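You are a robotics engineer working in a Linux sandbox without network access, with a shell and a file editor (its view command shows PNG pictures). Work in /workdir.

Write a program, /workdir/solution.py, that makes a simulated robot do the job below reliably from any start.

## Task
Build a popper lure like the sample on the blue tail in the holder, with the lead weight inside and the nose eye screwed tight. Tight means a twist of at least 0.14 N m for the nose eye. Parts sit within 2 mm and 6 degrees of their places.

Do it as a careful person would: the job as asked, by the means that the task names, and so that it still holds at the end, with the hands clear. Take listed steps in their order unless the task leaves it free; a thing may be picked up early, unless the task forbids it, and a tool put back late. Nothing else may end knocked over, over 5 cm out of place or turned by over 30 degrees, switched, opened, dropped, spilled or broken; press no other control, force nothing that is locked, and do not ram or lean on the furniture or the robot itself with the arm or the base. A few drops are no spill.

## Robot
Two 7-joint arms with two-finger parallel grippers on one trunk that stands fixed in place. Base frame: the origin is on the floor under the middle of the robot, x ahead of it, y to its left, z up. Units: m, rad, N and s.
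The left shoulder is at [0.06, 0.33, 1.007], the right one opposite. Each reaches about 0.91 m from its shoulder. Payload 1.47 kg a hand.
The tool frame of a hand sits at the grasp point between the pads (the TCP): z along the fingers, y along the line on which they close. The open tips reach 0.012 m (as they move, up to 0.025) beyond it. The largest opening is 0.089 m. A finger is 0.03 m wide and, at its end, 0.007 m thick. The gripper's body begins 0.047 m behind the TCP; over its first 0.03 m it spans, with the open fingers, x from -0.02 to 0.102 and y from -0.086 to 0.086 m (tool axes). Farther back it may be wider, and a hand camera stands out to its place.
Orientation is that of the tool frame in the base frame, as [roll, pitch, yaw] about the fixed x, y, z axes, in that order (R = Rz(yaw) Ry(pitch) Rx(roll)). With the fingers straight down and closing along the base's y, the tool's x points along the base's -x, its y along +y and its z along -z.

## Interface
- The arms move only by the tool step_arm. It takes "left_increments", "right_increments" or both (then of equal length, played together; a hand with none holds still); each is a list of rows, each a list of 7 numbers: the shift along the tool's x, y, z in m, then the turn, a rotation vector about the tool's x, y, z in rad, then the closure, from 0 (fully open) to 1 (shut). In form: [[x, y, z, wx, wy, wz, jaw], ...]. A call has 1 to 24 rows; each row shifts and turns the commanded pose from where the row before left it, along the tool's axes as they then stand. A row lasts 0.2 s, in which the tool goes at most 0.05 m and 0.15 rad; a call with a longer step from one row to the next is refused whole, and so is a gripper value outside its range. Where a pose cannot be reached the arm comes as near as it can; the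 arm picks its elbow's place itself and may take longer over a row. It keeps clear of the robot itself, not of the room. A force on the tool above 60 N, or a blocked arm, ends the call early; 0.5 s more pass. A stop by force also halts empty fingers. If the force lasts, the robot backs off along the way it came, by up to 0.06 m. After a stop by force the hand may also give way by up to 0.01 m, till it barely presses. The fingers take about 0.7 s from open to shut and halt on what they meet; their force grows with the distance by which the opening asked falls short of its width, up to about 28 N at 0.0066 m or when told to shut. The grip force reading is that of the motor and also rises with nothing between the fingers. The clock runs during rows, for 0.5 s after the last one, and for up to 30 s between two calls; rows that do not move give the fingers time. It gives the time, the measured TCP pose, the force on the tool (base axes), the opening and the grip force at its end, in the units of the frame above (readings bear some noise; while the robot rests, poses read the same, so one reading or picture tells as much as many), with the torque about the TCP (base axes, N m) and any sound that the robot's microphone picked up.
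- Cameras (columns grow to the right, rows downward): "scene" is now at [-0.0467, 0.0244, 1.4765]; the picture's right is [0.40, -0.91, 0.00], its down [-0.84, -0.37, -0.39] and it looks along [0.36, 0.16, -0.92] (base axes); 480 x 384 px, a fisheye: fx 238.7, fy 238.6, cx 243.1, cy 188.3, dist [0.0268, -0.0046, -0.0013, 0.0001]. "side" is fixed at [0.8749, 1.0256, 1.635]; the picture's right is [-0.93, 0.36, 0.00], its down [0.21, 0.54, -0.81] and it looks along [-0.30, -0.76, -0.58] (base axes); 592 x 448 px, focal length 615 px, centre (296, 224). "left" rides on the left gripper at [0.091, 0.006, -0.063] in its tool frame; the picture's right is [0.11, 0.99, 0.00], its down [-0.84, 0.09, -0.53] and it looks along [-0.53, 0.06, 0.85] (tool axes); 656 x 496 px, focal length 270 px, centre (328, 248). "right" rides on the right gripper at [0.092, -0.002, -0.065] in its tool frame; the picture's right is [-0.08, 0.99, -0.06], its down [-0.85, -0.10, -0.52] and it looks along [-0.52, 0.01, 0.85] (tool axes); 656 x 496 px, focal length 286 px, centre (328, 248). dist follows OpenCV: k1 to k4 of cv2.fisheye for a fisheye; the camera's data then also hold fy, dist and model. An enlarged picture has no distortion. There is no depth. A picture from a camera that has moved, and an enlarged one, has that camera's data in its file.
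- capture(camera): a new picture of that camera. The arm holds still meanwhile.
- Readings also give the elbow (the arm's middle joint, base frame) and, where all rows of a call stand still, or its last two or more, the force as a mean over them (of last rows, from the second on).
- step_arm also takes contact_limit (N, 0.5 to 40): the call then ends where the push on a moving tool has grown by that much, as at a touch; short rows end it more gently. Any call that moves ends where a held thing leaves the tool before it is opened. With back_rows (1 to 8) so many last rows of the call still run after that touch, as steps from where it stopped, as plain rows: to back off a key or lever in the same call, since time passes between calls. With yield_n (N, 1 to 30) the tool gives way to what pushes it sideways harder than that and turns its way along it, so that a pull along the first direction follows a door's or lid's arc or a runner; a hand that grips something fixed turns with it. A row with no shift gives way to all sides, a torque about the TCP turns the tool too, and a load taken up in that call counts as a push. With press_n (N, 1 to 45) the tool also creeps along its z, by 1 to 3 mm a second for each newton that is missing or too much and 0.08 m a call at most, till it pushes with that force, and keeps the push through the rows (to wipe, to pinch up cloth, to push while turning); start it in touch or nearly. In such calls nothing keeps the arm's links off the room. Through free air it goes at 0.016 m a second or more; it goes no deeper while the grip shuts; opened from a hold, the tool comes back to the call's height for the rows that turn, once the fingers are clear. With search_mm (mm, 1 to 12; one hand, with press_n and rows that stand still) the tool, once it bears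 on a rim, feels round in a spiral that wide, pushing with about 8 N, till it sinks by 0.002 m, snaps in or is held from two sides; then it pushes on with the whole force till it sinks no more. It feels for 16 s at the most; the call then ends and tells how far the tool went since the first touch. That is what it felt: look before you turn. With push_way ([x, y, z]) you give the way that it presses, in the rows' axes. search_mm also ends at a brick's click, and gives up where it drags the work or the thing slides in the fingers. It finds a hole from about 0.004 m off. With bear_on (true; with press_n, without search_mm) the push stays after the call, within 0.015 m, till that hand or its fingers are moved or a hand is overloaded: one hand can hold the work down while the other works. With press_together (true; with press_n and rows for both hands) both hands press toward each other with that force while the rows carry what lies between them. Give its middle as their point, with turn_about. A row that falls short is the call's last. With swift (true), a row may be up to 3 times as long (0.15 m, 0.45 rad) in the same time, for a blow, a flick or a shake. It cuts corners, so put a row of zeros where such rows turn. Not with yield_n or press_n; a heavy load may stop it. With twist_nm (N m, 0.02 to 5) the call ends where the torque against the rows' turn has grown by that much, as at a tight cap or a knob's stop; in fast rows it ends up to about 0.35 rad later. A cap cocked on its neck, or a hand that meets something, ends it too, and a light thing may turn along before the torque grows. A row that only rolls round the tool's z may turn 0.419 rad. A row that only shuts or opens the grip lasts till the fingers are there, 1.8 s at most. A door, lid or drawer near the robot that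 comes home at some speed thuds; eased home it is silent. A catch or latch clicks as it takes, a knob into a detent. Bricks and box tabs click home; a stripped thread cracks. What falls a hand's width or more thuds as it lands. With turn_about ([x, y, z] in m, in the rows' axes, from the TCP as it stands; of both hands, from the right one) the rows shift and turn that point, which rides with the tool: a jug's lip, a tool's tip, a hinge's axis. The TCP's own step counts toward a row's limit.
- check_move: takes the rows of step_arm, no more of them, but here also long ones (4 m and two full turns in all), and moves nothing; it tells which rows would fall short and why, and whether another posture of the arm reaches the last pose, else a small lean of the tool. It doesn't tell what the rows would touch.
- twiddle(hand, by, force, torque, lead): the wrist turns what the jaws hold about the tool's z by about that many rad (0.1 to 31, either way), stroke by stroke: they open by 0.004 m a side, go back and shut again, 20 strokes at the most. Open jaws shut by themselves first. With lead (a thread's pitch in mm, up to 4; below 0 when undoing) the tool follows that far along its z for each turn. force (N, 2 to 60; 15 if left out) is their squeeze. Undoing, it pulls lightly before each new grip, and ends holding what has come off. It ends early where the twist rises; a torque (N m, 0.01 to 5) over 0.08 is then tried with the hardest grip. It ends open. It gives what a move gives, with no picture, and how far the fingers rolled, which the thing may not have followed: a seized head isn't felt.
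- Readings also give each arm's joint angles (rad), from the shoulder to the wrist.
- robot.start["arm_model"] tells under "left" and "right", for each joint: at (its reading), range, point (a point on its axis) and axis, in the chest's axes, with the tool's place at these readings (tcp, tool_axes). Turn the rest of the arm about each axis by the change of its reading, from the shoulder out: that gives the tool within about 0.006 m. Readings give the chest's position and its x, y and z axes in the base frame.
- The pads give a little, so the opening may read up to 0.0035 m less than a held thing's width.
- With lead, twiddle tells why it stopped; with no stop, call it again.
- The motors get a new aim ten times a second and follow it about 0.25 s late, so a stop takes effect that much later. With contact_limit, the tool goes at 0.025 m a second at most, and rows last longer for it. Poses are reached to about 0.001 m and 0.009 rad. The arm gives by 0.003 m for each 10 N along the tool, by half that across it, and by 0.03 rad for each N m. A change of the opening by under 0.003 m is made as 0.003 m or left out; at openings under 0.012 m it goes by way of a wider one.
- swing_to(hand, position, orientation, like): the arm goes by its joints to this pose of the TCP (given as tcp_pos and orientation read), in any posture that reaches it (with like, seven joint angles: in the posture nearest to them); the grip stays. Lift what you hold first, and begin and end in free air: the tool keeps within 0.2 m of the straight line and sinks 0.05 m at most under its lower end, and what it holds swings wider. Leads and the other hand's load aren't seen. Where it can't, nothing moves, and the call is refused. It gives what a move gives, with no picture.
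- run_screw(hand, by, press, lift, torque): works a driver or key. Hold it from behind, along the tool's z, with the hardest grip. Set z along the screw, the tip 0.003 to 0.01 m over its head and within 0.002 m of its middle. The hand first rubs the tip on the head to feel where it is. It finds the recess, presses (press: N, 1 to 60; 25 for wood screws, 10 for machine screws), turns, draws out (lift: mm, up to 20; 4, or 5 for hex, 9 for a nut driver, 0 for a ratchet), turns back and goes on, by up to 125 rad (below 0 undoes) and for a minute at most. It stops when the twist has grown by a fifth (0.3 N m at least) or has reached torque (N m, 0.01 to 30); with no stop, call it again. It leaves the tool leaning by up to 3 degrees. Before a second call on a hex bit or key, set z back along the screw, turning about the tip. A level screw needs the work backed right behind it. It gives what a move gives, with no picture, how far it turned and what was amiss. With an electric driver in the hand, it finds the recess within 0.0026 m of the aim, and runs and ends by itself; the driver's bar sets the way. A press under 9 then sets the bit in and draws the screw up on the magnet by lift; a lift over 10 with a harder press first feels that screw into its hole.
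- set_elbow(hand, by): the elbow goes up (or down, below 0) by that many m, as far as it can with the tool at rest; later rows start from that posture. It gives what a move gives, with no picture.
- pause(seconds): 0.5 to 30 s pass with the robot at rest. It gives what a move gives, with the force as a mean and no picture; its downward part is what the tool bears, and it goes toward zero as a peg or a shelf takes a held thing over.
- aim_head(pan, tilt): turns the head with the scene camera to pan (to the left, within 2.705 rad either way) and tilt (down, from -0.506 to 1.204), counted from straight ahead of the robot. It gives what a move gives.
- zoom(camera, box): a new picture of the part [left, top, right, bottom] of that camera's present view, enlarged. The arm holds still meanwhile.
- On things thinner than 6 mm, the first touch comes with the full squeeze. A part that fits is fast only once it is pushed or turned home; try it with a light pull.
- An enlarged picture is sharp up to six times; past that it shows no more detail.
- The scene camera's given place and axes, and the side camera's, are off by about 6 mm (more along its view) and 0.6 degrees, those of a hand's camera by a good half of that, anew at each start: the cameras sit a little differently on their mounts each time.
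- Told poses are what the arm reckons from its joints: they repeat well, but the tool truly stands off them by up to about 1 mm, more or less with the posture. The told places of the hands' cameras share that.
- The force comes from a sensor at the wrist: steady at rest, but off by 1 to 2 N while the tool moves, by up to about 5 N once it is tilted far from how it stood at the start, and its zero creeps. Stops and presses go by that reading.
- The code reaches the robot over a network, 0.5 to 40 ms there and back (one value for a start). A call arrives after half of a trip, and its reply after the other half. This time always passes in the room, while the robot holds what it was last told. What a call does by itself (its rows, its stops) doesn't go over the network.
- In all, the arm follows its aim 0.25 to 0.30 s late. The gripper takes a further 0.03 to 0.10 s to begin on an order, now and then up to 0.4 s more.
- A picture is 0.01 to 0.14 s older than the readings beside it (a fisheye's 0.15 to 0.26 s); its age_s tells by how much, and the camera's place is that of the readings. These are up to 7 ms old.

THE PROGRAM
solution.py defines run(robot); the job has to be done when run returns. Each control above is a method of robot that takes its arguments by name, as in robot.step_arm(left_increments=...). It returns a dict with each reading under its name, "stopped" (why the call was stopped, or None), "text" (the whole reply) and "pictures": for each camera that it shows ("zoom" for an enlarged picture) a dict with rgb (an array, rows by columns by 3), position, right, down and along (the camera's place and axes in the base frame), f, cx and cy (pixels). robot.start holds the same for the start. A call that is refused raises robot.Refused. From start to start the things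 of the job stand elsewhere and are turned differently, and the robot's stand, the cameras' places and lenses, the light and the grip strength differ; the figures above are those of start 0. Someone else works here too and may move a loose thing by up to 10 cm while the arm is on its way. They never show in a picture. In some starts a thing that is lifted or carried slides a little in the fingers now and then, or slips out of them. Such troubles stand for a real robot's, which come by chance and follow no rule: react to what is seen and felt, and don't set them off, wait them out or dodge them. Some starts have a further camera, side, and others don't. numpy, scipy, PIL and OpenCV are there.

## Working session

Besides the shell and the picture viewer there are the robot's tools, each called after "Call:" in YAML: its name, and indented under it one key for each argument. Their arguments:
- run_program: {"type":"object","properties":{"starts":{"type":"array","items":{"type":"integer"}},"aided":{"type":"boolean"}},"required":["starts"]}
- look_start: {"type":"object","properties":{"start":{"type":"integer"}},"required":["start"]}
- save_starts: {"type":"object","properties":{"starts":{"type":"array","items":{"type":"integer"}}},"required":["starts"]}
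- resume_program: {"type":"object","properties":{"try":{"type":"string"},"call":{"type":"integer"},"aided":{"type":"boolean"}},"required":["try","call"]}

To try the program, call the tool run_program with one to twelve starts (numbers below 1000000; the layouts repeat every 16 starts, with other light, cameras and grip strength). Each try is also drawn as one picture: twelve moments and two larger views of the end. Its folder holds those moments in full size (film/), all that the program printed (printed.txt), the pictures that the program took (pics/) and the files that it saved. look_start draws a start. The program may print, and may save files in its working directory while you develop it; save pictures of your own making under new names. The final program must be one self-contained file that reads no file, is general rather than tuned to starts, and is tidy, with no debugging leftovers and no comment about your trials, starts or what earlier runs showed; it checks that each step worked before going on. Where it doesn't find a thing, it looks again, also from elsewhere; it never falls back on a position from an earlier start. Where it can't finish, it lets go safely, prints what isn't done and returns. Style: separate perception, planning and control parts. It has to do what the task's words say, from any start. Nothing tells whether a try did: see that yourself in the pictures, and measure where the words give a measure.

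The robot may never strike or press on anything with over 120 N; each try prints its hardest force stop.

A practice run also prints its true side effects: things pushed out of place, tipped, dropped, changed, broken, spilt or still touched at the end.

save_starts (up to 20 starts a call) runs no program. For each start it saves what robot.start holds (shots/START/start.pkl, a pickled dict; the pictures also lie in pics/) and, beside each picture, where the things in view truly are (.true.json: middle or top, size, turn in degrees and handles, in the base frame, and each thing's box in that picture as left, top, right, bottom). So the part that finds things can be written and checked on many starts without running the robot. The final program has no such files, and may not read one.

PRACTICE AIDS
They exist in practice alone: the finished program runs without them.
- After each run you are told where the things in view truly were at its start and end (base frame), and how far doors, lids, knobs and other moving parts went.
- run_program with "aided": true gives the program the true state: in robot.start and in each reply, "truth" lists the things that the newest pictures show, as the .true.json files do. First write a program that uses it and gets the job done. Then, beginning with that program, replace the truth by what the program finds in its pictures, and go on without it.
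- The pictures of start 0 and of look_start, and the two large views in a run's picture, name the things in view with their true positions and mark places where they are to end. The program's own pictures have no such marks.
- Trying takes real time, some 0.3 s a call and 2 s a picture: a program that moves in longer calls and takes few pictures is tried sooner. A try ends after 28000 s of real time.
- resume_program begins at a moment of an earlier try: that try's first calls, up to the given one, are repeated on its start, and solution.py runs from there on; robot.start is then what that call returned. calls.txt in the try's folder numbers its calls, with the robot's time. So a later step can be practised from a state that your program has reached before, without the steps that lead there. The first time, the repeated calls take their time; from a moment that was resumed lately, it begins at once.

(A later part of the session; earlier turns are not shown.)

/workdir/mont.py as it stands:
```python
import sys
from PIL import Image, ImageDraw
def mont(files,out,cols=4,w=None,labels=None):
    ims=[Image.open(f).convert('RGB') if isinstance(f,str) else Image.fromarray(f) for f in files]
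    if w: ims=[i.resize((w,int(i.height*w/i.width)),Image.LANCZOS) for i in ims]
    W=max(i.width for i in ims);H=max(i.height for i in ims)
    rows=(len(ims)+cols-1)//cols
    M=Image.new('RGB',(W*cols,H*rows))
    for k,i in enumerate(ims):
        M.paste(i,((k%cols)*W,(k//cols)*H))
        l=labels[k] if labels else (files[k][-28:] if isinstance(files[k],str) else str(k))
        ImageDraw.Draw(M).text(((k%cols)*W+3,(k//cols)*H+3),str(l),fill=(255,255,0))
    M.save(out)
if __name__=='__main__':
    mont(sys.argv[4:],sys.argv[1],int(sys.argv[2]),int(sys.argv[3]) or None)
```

View /workdir/tmp/a.png

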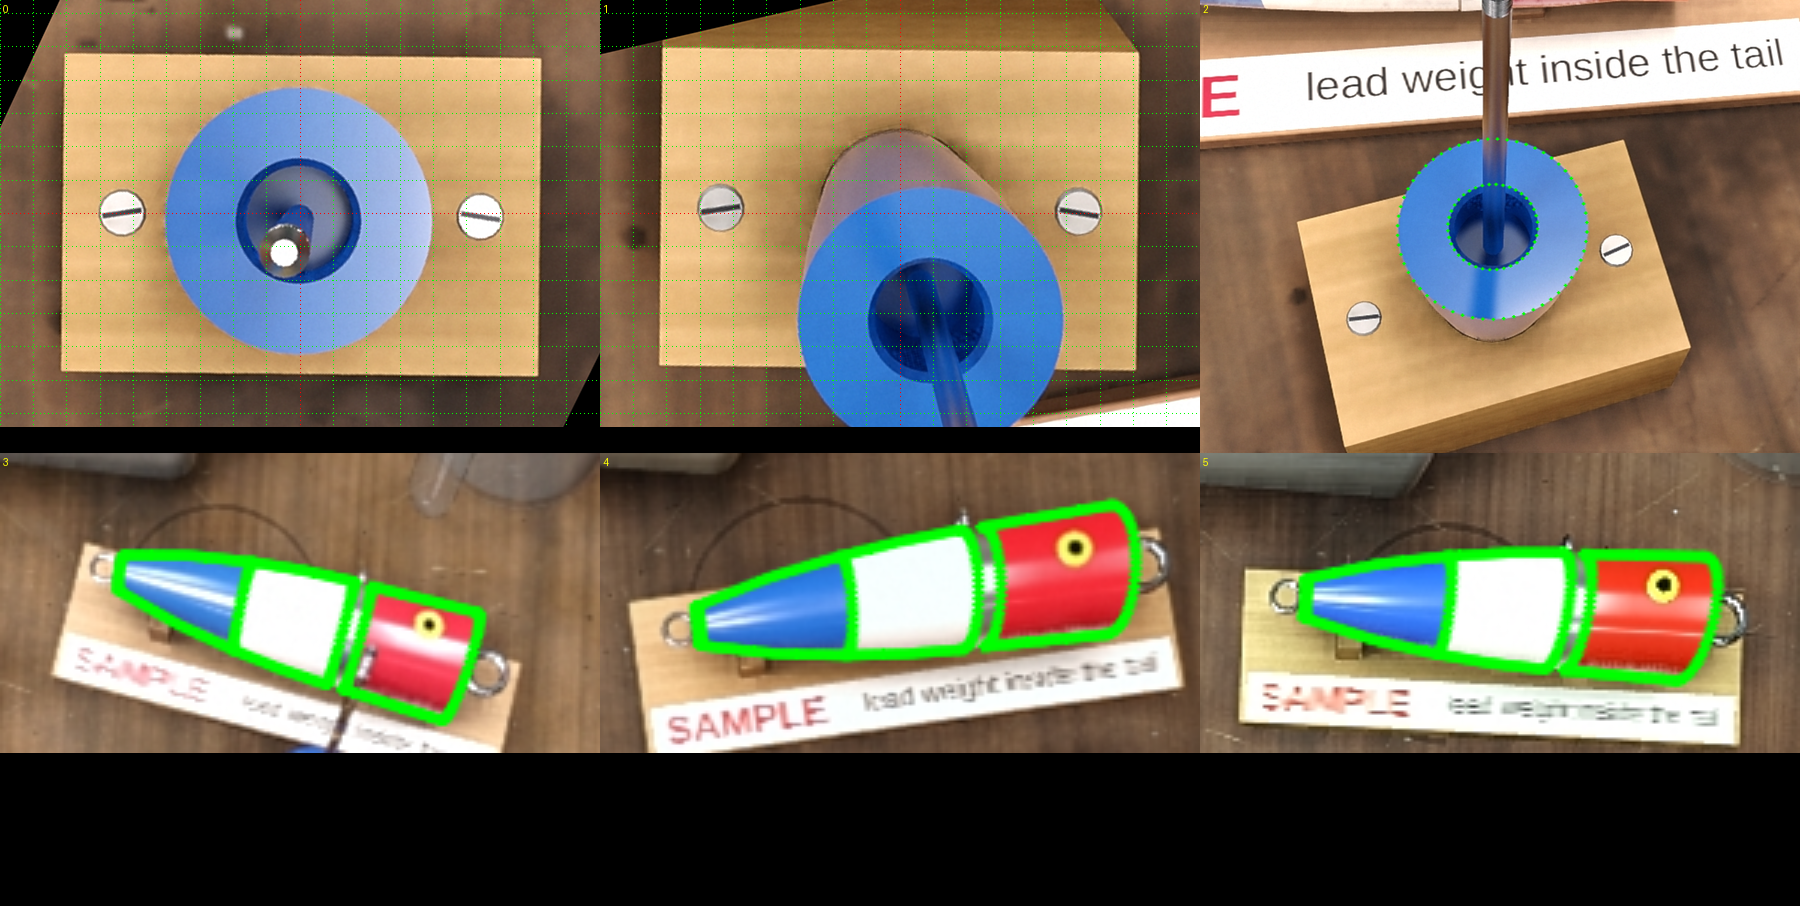

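```bash
cd /workdir && ls && wc -l src/*.py && cat src/p0_geometry.py src/p1_shapes.py
```

```text
dump.py
dv.py
e1.py
e2.py
e3.py
kin.py
lib0.py
mont.py
pics
runs
shots
solution.py
src
start0
tmp
v1.py
v2.py
v3.py
v4.py
v5.py
v6.py
v7.py
   83 src/p0_geometry.py
  129 src/p1_shapes.py
  149 src/p2_vision.py
  103 src/p4_kinematics.py
  464 total
"""Builds the popper lure on the tail that stands in the holder."""

from dataclasses import dataclass
from functools import cached_property

import cv2
import numpy as np
from scipy.optimize import least_squares
from scipy.spatial.transform import Rotation

MM = 0.001
DEG = np.pi / 180
UP = np.array([0.0, 0.0, 1.0])


# =============================================================================
# Geometry
# =============================================================================

def rotation(vector):
    return cv2.Rodrigues(np.asarray(vector, float))[0]


def rotation_vector(matrix):
    return Rotation.from_matrix(matrix).as_rotvec()


def unit(vector):
    return vector / (np.linalg.norm(vector, axis=-1, keepdims=True) + 1e-12)


def wrap(angle, period=2 * np.pi):
    return (angle + period / 2) % period - period / 2


def heading(vector):
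    return np.arctan2(vector[1], vector[0])


def angle_between(a, b):
    return np.arctan2(np.linalg.norm(np.cross(a, b)), a @ b)


def shortest_turn(a, b):
    """The rotation vector that takes direction a to direction b."""
    return unit(np.cross(a, b)) * angle_between(a, b)


class Pose:
    """A rigid placement: rotation matrix R and position p."""

    def __init__(self, p=(0, 0, 0), R=np.eye(3)):
        self.p = np.array(p, float)
        self.R = np.array(R, float)

    def __mul__(self, other):
        return Pose(self(other.p), self.R @ other.R)

    def __call__(self, points):
        return np.asarray(points) @ self.R.T + self.p

    def inverse(self):
        return Pose(-self.R.T @ self.p, self.R.T)

    def shifted(self, by):
        return Pose(self.p + by, self.R)

    def at_height(self, z):
        return Pose([self.p[0], self.p[1], z], self.R)

    def turned(self, vector, about):
        turn = rotation(vector)
        return Pose(about + turn @ (self.p - about), turn @ self.R)

    @property
    def axis(self):
        return self.R[:, 2]

    @property
    def yaw(self):
        return heading(self.R[:, 0])


# =============================================================================
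# Shapes of the things
# =============================================================================

class Lathe:
    """A solid of revolution, given by its section as (radius, height) corners in mm.

    `rims` lists the corners that show as circles, `flanks` the sides that show in silhouette.
    """

    CELL = 0.05 * MM

    def __init__(self, section, rims, flanks=(), place=Pose()):
        self.section = np.array(section, float) * MM
        self.rims, self.flanks, self.place = rims, flanks, place
        self.corner = np.array([0.0, self.section[:, 1].min() - MM])
        cells = np.round((self.section - self.corner) / self.CELL).astype(np.int32)
        solid = np.zeros(cells.max(0)[::-1] + 20, np.uint8)
        self.solid = cv2.erode(cv2.fillPoly(solid, [cells], 1), np.ones((5, 5))) > 0

    def contains(self, points):
        local = self.place.inverse()(points)
        col = np.hypot(local[..., 0], local[..., 1]) / self.CELL
        row = (local[..., 2] - self.corner[1]) / self.CELL
        rows, cols = self.solid.shape
        return self.solid[np.clip(row, 0, rows - 1).astype(int), np.clip(col, 0, cols - 1).astype(int)]

    def curves(self, eye):
        """Points and tangents of the curves that may show from `eye`."""
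        eye = self.place.inverse()(eye)
        for radius, z in self.section[list(self.rims)]:
            a = np.linspace(0, 2 * np.pi, int(24 + 2000 * radius), endpoint=False)
            points = np.c_[radius * np.cos(a), radius * np.sin(a), np.full_like(a, z)]
            yield self.place(points), np.c_[-np.sin(a), np.cos(a), 0 * a] @ self.place.R.T
        for i in self.flanks:
            (r0, z0), (r1, z1) = self.section[i:i + 2]
            cosine = (r0 + (r1 - r0) / (z1 - z0) * (eye[2] - z0)) / (np.hypot(*eye[:2]) + 1e-9)
            if abs(cosine) > 0.95:
                continue
            for a in heading(eye) + np.array([-1, 1]) * np.arccos(cosine):
                low = np.array([r0 * np.cos(a), r0 * np.sin(a), z0])
                run = np.array([r1 * np.cos(a), r1 * np.sin(a), z1]) - low
                count = int(np.linalg.norm(np.cross(run, unit(eye - low))) / (1.2 * MM))
                along = (np.arange(count)[:, None] + 0.5) / max(count, 1)
                yield self.place(low + along * run), np.tile(self.place.R @ unit(run), (count, 1))


class Shape:
    """A thing made of solids of revolution."""

    RAY = np.geomspace(0.3 * MM, 110 * MM, 36)[:, None]

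    def __init__(self, *lathes):
        self.lathes = lathes

    def hides(self, points, eye):
        rays = points[:, None] + unit(eye - points)[:, None] * self.RAY
        return np.any([lathe.contains(rays).any(1) for lathe in self.lathes], axis=0)

    def outline(self, eye):
        """Points and tangents of the edges that show from `eye`, in the thing's frame."""
        curves = [curve for lathe in self.lathes for curve in lathe.curves(eye)]
        points, tangents = (np.concatenate(column) for column in zip(*curves))
        seen = ~self.hides(points, eye)
        return points[seen], tangents[seen]


def ring(radius, tube, place):
    """A ring of ten-sided wire."""
    a = np.arange(10) * np.pi / 5
    return Lathe(np.c_[radius + tube * np.cos(a), tube * np.sin(a)], [1, 2, 3, 4, 6, 7, 8, 9], place=place)


def bead(radius, height):
    """A bevelled cylinder with a countersunk bore."""
    lower = [(2.5, 1.5), (4, 0), (radius - 1, 0), (radius, 1)]
    return Lathe(lower + [(r, height - z) for r, z in lower[::-1]], range(8), [3])


def painted_eye(side):
    place = Pose([0, side * 21 * MM, 28 * MM], rotation([-side * np.pi / 2, 0, 0]))
    return Lathe([(0, -1), (6, -1), (6, 0.5), (5, 1.3), (3, 1.3), (0, 1.3)], [2, 4], place=place)


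@dataclass(frozen=True, eq=False)
class Part:
    """A loose part. Its frame has z along the wire, from the face that goes down."""

    name: str
    shape: Shape
    plain: Shape            # the shape without what depends on the turn about the wire
    colour: str
    radius: float
    height: float
    seat: float             # height of its place over the top of the tail
    period: float = 0.0     # the turn about the wire after which it looks the same; 0 if it is round
    reversible: bool = False


WIRE_LENGTH = 100 * MM
TAIL_HEIGHT = 73 * MM
HOLDER_SIZE = np.array([80, 50, 38]) * MM
RING_MIDDLE = np.array([0, 0, 21.8 * MM])

WEIGHT_BEAD = bead(7, 20)
BODY_BARREL = Lathe([(2.5, 0), (17.5, 0), (19.8, 22.5), (21, 45), (2.5, 45)], [0, 1, 3, 4], [1, 2])
COLLAR_DISC = bead(21, 8)
HOOK_RING = ring(4.3, 1.2, Pose([25.5 * MM, 0, 4 * MM]))
HEAD_CUP = Lathe([(2.5, 0), (21, 0), (21.5, 25), (22.5, 48), (20.5, 48), (15, 42), (9, 39), (2.5, 38)],
                 [0, 1, 3, 4, 7], [1, 2])
NOSE_NUT = Lathe([(0, 0), (2.3, 0), (6.2, 0), (7, 0.8), (5.5, 11), (2.5, 13), (0, 13)], [1, 2, 3, 4], [3])
NOSE_RING = ring(9, 2.2, Pose(RING_MIDDLE, rotation([np.pi / 2, 0, 0])))

WEIGHT = Part("lead weight", Shape(WEIGHT_BEAD), Shape(WEIGHT_BEAD), "grey", 7 * MM, 20 * MM, -21 * MM,
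              reversible=True)
BODY = Part("white body", Shape(BODY_BARREL), Shape(BODY_BARREL), "grey", 21 * MM, 45 * MM, 0.0)
COLLAR = Part("hook collar", Shape(COLLAR_DISC, HOOK_RING), Shape(COLLAR_DISC), "grey", 21 * MM, 8 * MM, 45 * MM,
              period=2 * np.pi, reversible=True)
HEAD = Part("red head", Shape(HEAD_CUP, painted_eye(1), painted_eye(-1)), Shape(HEAD_CUP), "red",
            22.5 * MM, 48 * MM, 53 * MM, period=np.pi)
NOSE = Part("nose eye", Shape(NOSE_NUT, NOSE_RING), Shape(NOSE_NUT, NOSE_RING), "grey", 7 * MM, 33 * MM, 91 * MM)
PARTS = (WEIGHT, BODY, COLLAR, HEAD, NOSE)

TAIL = Shape(Lathe([(0, -35), (12.5, -35), (17.5, 0), (8.3, 0), (7.5, -1), (7.5, -21), (0, -21)], [2, 3]))
WIRE_TIP = Shape(Lathe([(0, -30), (2, -30), (2, -2), (1, 0), (0, 0)], [2, 3], [1]))
SAMPLE = Shape(Lathe([(0, -55), (7, -55), (13.5, -27), (17.5, 0), (19.8, 22.5), (21, 45), (21, 53), (22.5, 101),
                      (0, 101)], [1, 3, 5, 6, 7], [1, 2, 3, 4, 6]))
```

```bash
cd /workdir && cat src/p2_vision.py src/p4_kinematics.py dv.py
```

```text
# =============================================================================
# Perception
# =============================================================================

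class View:
    """A pinhole picture with its camera's pose. `mount` corrects the pose that the robot tells."""

    def __init__(self, picture, mount=Pose(), blockers=()):
        axes = np.array([picture["right"], picture["down"], picture["along"]]).T
        self.told = Pose(picture["position"], Rotation.from_matrix(axes).as_matrix())
        self.camera = self.told * mount
        self.f = picture["f"]
        self.centre = np.array([picture["cx"], picture["cy"]]) - 0.5
        self.rgb = picture["rgb"]
        self.size = np.array(self.rgb.shape[1::-1])
        self.blockers = blockers
        self.fields = {}

    def project(self, points):
        local = (np.asarray(points) - self.camera.p) @ self.camera.R
        return self.centre + self.f * local[..., :2] / np.maximum(local[..., 2:], 1e-3)

    def ray(self, pixel):
        return self.camera.R @ np.append((pixel - self.centre) / self.f, 1.0)

    def on_plane(self, pixel, point, normal=UP):
        ray = self.ray(pixel)
        return self.camera.p + ray * ((point - self.camera.p) @ normal) / (ray @ normal)

    def pixels_per_metre(self, point):
        return self.f / max((point - self.camera.p) @ self.camera.axis, 1e-3)

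    @cached_property
    def smooth(self):
        return cv2.GaussianBlur(self.rgb.astype(np.float32), (0, 0), 1.0)

    @cached_property
    def unblocked(self):
        mask = np.ones(self.rgb.shape[:2], np.uint8)
        for corners in self.blockers:
            hull = cv2.convexHull(np.clip(self.project(corners), -2e4, 2e4).astype(np.int32))
            cv2.fillConvexPoly(mask, hull, 0)
        return mask > 0

    def shows(self, pixels):
        inside = np.all((pixels > 2) & (pixels < self.size - 3), axis=-1)
        index = np.clip(pixels, 0, self.size - 1).astype(int)
        return inside & self.unblocked[index[..., 1], index[..., 0]]

    def colours(self, pixels):
        grid = np.asarray(pixels, np.float32)
        return cv2.remap(self.smooth, grid, None, cv2.INTER_LINEAR, borderMode=cv2.BORDER_REPLICATE)

    def edge_field(self, step):
        """Edge directions as complex numbers of twice the angle, one for each step x step pixels."""
        if step not in self.fields:
            fine = max(step // 2, 1)
            image = self.smooth if step == 1 else cv2.GaussianBlur(self.smooth, (0, 0), 0.5 * fine)
            gradient = (cv2.Sobel(image, -1, 1, 0) + 1j * cv2.Sobel(image, -1, 0, 1)) / 8
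            tensor = (gradient ** 2).mean(2)
            floor = (1.5 + 0.025 * image.mean(2)) ** 2 / fine
            field = tensor / (np.abs(tensor) + floor) * self.unblocked
            pair = cv2.GaussianBlur(np.dstack([field.real, field.imag]), (0, 0), 0.5 * step)[::step, ::step]
            self.fields[step] = (pair[..., 0] + 1j * pair[..., 1]).astype(np.complex64)
        return self.fields[step]

    def outline(self, shape, pose):
        """The thing's edge points in its own frame, their pixels and their normals in the picture."""
        points, tangents = shape.outline(pose.inverse()(self.camera.p))
        pixels = self.project(pose(points))
        along = unit(self.project(pose(points + 1e-5 * tangents)) - pixels)
        return points, pixels, along[:, ::-1] * [1, -1]


def slide_outline(view, shape, pose, reach, grain, normal=UP):
    """Slides the thing in a plane by up to `reach` to where its outline lies best on edges.

    Returns the score and the pose.
    """
    scale = view.pixels_per_metre(pose.p)
    step = max(int(round(grain * scale)), 1)
    field = view.edge_field(step)
    points, pixels, normals = view.outline(shape, pose)
    span = int(reach * scale / step) + 1
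    score = np.zeros((2 * span + 1, 2 * span + 1), np.complex64)
    weights = ((normals[:, 0] - 1j * normals[:, 1]) ** 2).astype(np.complex64)
    for (col, row), weight in zip(np.round(pixels / step).astype(int) - span, weights):
        patch = field[max(row, 0):max(row + 2 * span + 1, 0), max(col, 0):max(col + 2 * span + 1, 0)]
        top, left = max(-row, 0), max(-col, 0)
        score[top:top + patch.shape[0], left:left + patch.shape[1]] += weight * patch
    row, col = np.unravel_index(np.argmax(score.real), score.shape)
    middle = pose(points.mean(0))
    found = view.on_plane(view.project(middle) + step * np.array([col - span, row - span]), middle, normal)
    return score.real[row, col] / len(points), pose.shifted(found - middle)


def nearest_edges(view, pixels, normals, reach):
    """Offsets along the normals to the nearest clear edge, and which points have one."""
    offsets = np.arange(-int(reach) - 3, int(reach) + 4)
    grid = pixels[:, None] + normals[:, None] * offsets[:, None]
    along = (normals[:, ::-1] * [1, -1])[:, None]
    colours = np.mean([view.colours(grid + k * along) for k in (-2, 0, 2)], axis=0)
    slope = np.linalg.norm(colours[:, 2:] - colours[:, :-2], axis=2) / 2
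    left, middle, right = slope[:, :-2], slope[:, 1:-1], slope[:, 2:]
    peak = (middle > left) & (middle >= right) & (middle > 2.5)
    merit = np.where(peak, np.sqrt(middle) * np.exp(-(offsets[2:-2] / reach) ** 2), 0)
    best = np.arange(len(pixels)), merit.argmax(1)
    bend = np.minimum(left[best] - 2 * middle[best] + right[best], -1e-6)
    found = offsets[2:-2][best[1]] + np.clip(0.5 * (left[best] - right[best]) / bend, -1, 1)
    return found, peak[best]


def fit_outline(views, shape, pose, slack, pivot=(0, 0, 0), reach=1.2 * MM):
    """Settles the outline on the edges of all views.

    `slack` tells how far the pose may plausibly shift (m) and turn (rad) about `pivot`, by base axis.
    Returns the share of the outline that lies on edges, and the pose.
    """
    slack, about = np.array(slack, float), pose(pivot)

    def placed(x):
        return pose.turned(x[3:] * slack[3:], about).shifted(x[:3] * slack[:3])

    x, support = np.zeros(6), 0.0
    for shrink in (1, 1, 0.7, 0.5, 0.35, 0.25, 0.2, 0.2):
        normal_matrix, pull, hits = np.eye(6), -x, []
        now = placed(x)
        for view in views:
            points, pixels, normals = view.outline(shape, now)
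            seen = view.shows(pixels)
            if seen.sum() < max(12, 0.25 * len(seen)):
                continue
            points, pixels, normals = points[seen], pixels[seen], normals[seen]
            window = max(shrink * reach * view.pixels_per_metre(about), 2.5)
            offsets, found = nearest_edges(view, pixels, normals, window)
            moved = [view.project(placed(x + 1e-3 * e)(points)) - pixels for e in np.eye(6)]
            jacobian = np.sum(np.array(moved) * normals, axis=2).T / 1e-3
            spread = 0.3 * window
            weights = found / (1 + (offsets / spread) ** 2) ** 2 / (2 * spread) ** 2
            normal_matrix += jacobian.T @ (jacobian * weights[:, None])
            pull += jacobian.T @ (weights * offsets)
            hits.append(found & (np.abs(offsets) < 1.3))
        if not hits:
            return 0.0, pose
        x = x + np.linalg.solve(normal_matrix, pull)
        support = np.concatenate(hits).mean()
    return support, placed(x)


# =============================================================================
# Planning
# =============================================================================

class Kinematics:
    """The postures of one arm, with the elbow up and tucked in."""

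    ELBOW_OUT = 0.045
    LEAST_AGILITY = 0.042

    def __init__(self, model, chest):
        self.at = np.array(model["at"])
        self.low, self.high = np.array(model["range"]).T
        self.points = chest(model["point"])
        self.axes = unit(np.array(model["axis"])) @ chest.R.T
        self.tool = chest * Pose(model["tcp"], Rotation.from_matrix(np.array(model["tool_axes"]).T).as_matrix())
        self.shoulder = self.points[0]
        self.outward = np.sign(self.shoulder[1])

    def forward(self, joints):
        """The tool's pose, and a point and the direction of each joint's axis."""
        R, p = np.eye(3), np.zeros(3)
        points, axes = np.empty((7, 3)), np.empty((7, 3))
        for i, turn in enumerate(self.axes * (joints - self.at)[:, None]):
            points[i], axes[i] = R @ self.points[i] + p, R @ self.axes[i]
            R = R @ rotation(turn)
            p = points[i] - R @ self.points[i]
        return Pose(p, R) * self.tool, points, axes

    def bearing(self, point):
        return heading(point - self.shoulder)

    def spare_reach(self, pose):
        """Roughly how much farther the wrist could be from the shoulder."""
        flange = pose.p - 0.247 * pose.axis - self.shoulder
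        along = flange @ pose.axis
        return 0.632 - np.hypot(along, np.linalg.norm(flange - along * pose.axis) - 0.076)

    def follow(self, pose, joints, free=np.ones(7)):
        """The posture for a pose that grows out of `joints`, or None."""
        joints = np.array(joints, float)
        for _ in range(40):
            tool, points, axes = self.forward(joints)
            error = np.r_[pose.p - tool.p, 0.3 * cv2.Rodrigues(pose.R @ tool.R.T)[0].ravel()]
            if np.linalg.norm(error) < 2e-4:
                return joints
            jacobian = np.c_[np.cross(axes, tool.p - points), 0.3 * axes].T * free
            step = jacobian.T @ np.linalg.solve(jacobian @ jacobian.T + 1e-4 * np.eye(6), error)
            joints += step * min(1, 0.4 / np.abs(step).max())
        return None

    def is_easy(self, joints):
        """Whether a posture is off the joints' stops and off singularities, with the elbow in."""
        if joints is None or np.any((joints < self.low + 0.12) | (joints > self.high - 0.12)):
            return False
        tool, points, axes = self.forward(joints)
        agility = np.linalg.svd(np.c_[np.cross(axes, tool.p - points), 0.3 * axes], compute_uv=False)[-1]
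        return agility > self.LEAST_AGILITY and (points[3, 1] - self.shoulder[1]) * self.outward < self.ELBOW_OUT

    def posture(self, pose):
        """An easy posture for a pose, or None."""
        if self.spare_reach(pose) < 0:
            return None
        for swivel in (0.0, 0.35, -0.35):
            seed = np.array([self.axes[0, 2] * self.bearing(pose.p - 0.2 * pose.axis), 0.2, swivel, 1.5, 0, 1.0, 0])
            seed[6] = heading(self.forward(seed)[0].R.T @ pose.R[:, 0]) * self.axes[0, 2]
            joints = self.follow(pose, seed, np.array([1, 1, 0, 1, 1, 1, 1]))
            if joints is not None and self.is_easy(wrap(joints)):
                return wrap(joints)
        return None

    def can_follow(self, path):
        """Whether the arm can swing to the first pose and go straight on through the others."""
        joints = self.posture(path[0])
        for pose in along_path(path, 0.05, 0.25):
            if not self.is_easy(joints):
                return False
            joints = self.follow(pose, joints)
        return self.is_easy(joints)


def between(start, goal, count, about=(0, 0, 0)):
    """`count` even steps to the goal, in which the tool's point `about` goes straight."""
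    turn = rotation_vector(goal.R @ start.R.T)
    first, last = start(about), goal(about)
    return [start.turned(k * turn, first).shifted(k * (last - first)) for k in np.arange(1, count + 1) / count]


def step_count(start, goal, shift, turn):
    far = np.linalg.norm(goal.p - start.p) / shift
    return int(max(far, np.linalg.norm(rotation_vector(goal.R @ start.R.T)) / turn)) + 1


def along_path(path, shift, turn):
    legs = [between(a, b, step_count(a, b, shift, turn)) for a, b in zip(path, path[1:])]
    return sum(legs, [path[0]])


def tool_axes(azimuth, lean):
    """Fingers down, then swung by `lean` toward `azimuth`, which is also the camera's side."""
    return rotation(azimuth * UP) @ rotation([0, -lean, 0]) @ np.diag([1.0, -1.0, -1.0])


import glob,pickle,sys,time
_src=''.join(open(f).read() for f in sorted(glob.glob('/workdir/src/p*.py')))
open('/workdir/tmp/_all.py','w').write(_src)
exec(compile(_src,'/workdir/tmp/_all.py','exec'))
from mont import mont
np.set_printoptions(precision=2,suppress=True,linewidth=200)
def draw(view,items,gamma=1):
    im=(255*(view.rgb/255.)**gamma).astype(np.uint8).copy()
    for sh,po in items:
        _,px,_=view.outline(sh,po)
        for q,s in zip(px,view.shows(px)): cv2.circle(im,(int(q[0]*16),int(q[1]*16)),20,(0,255,0) if s else (255,0,255),-1,cv2.LINE_AA,4)
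    return im
```

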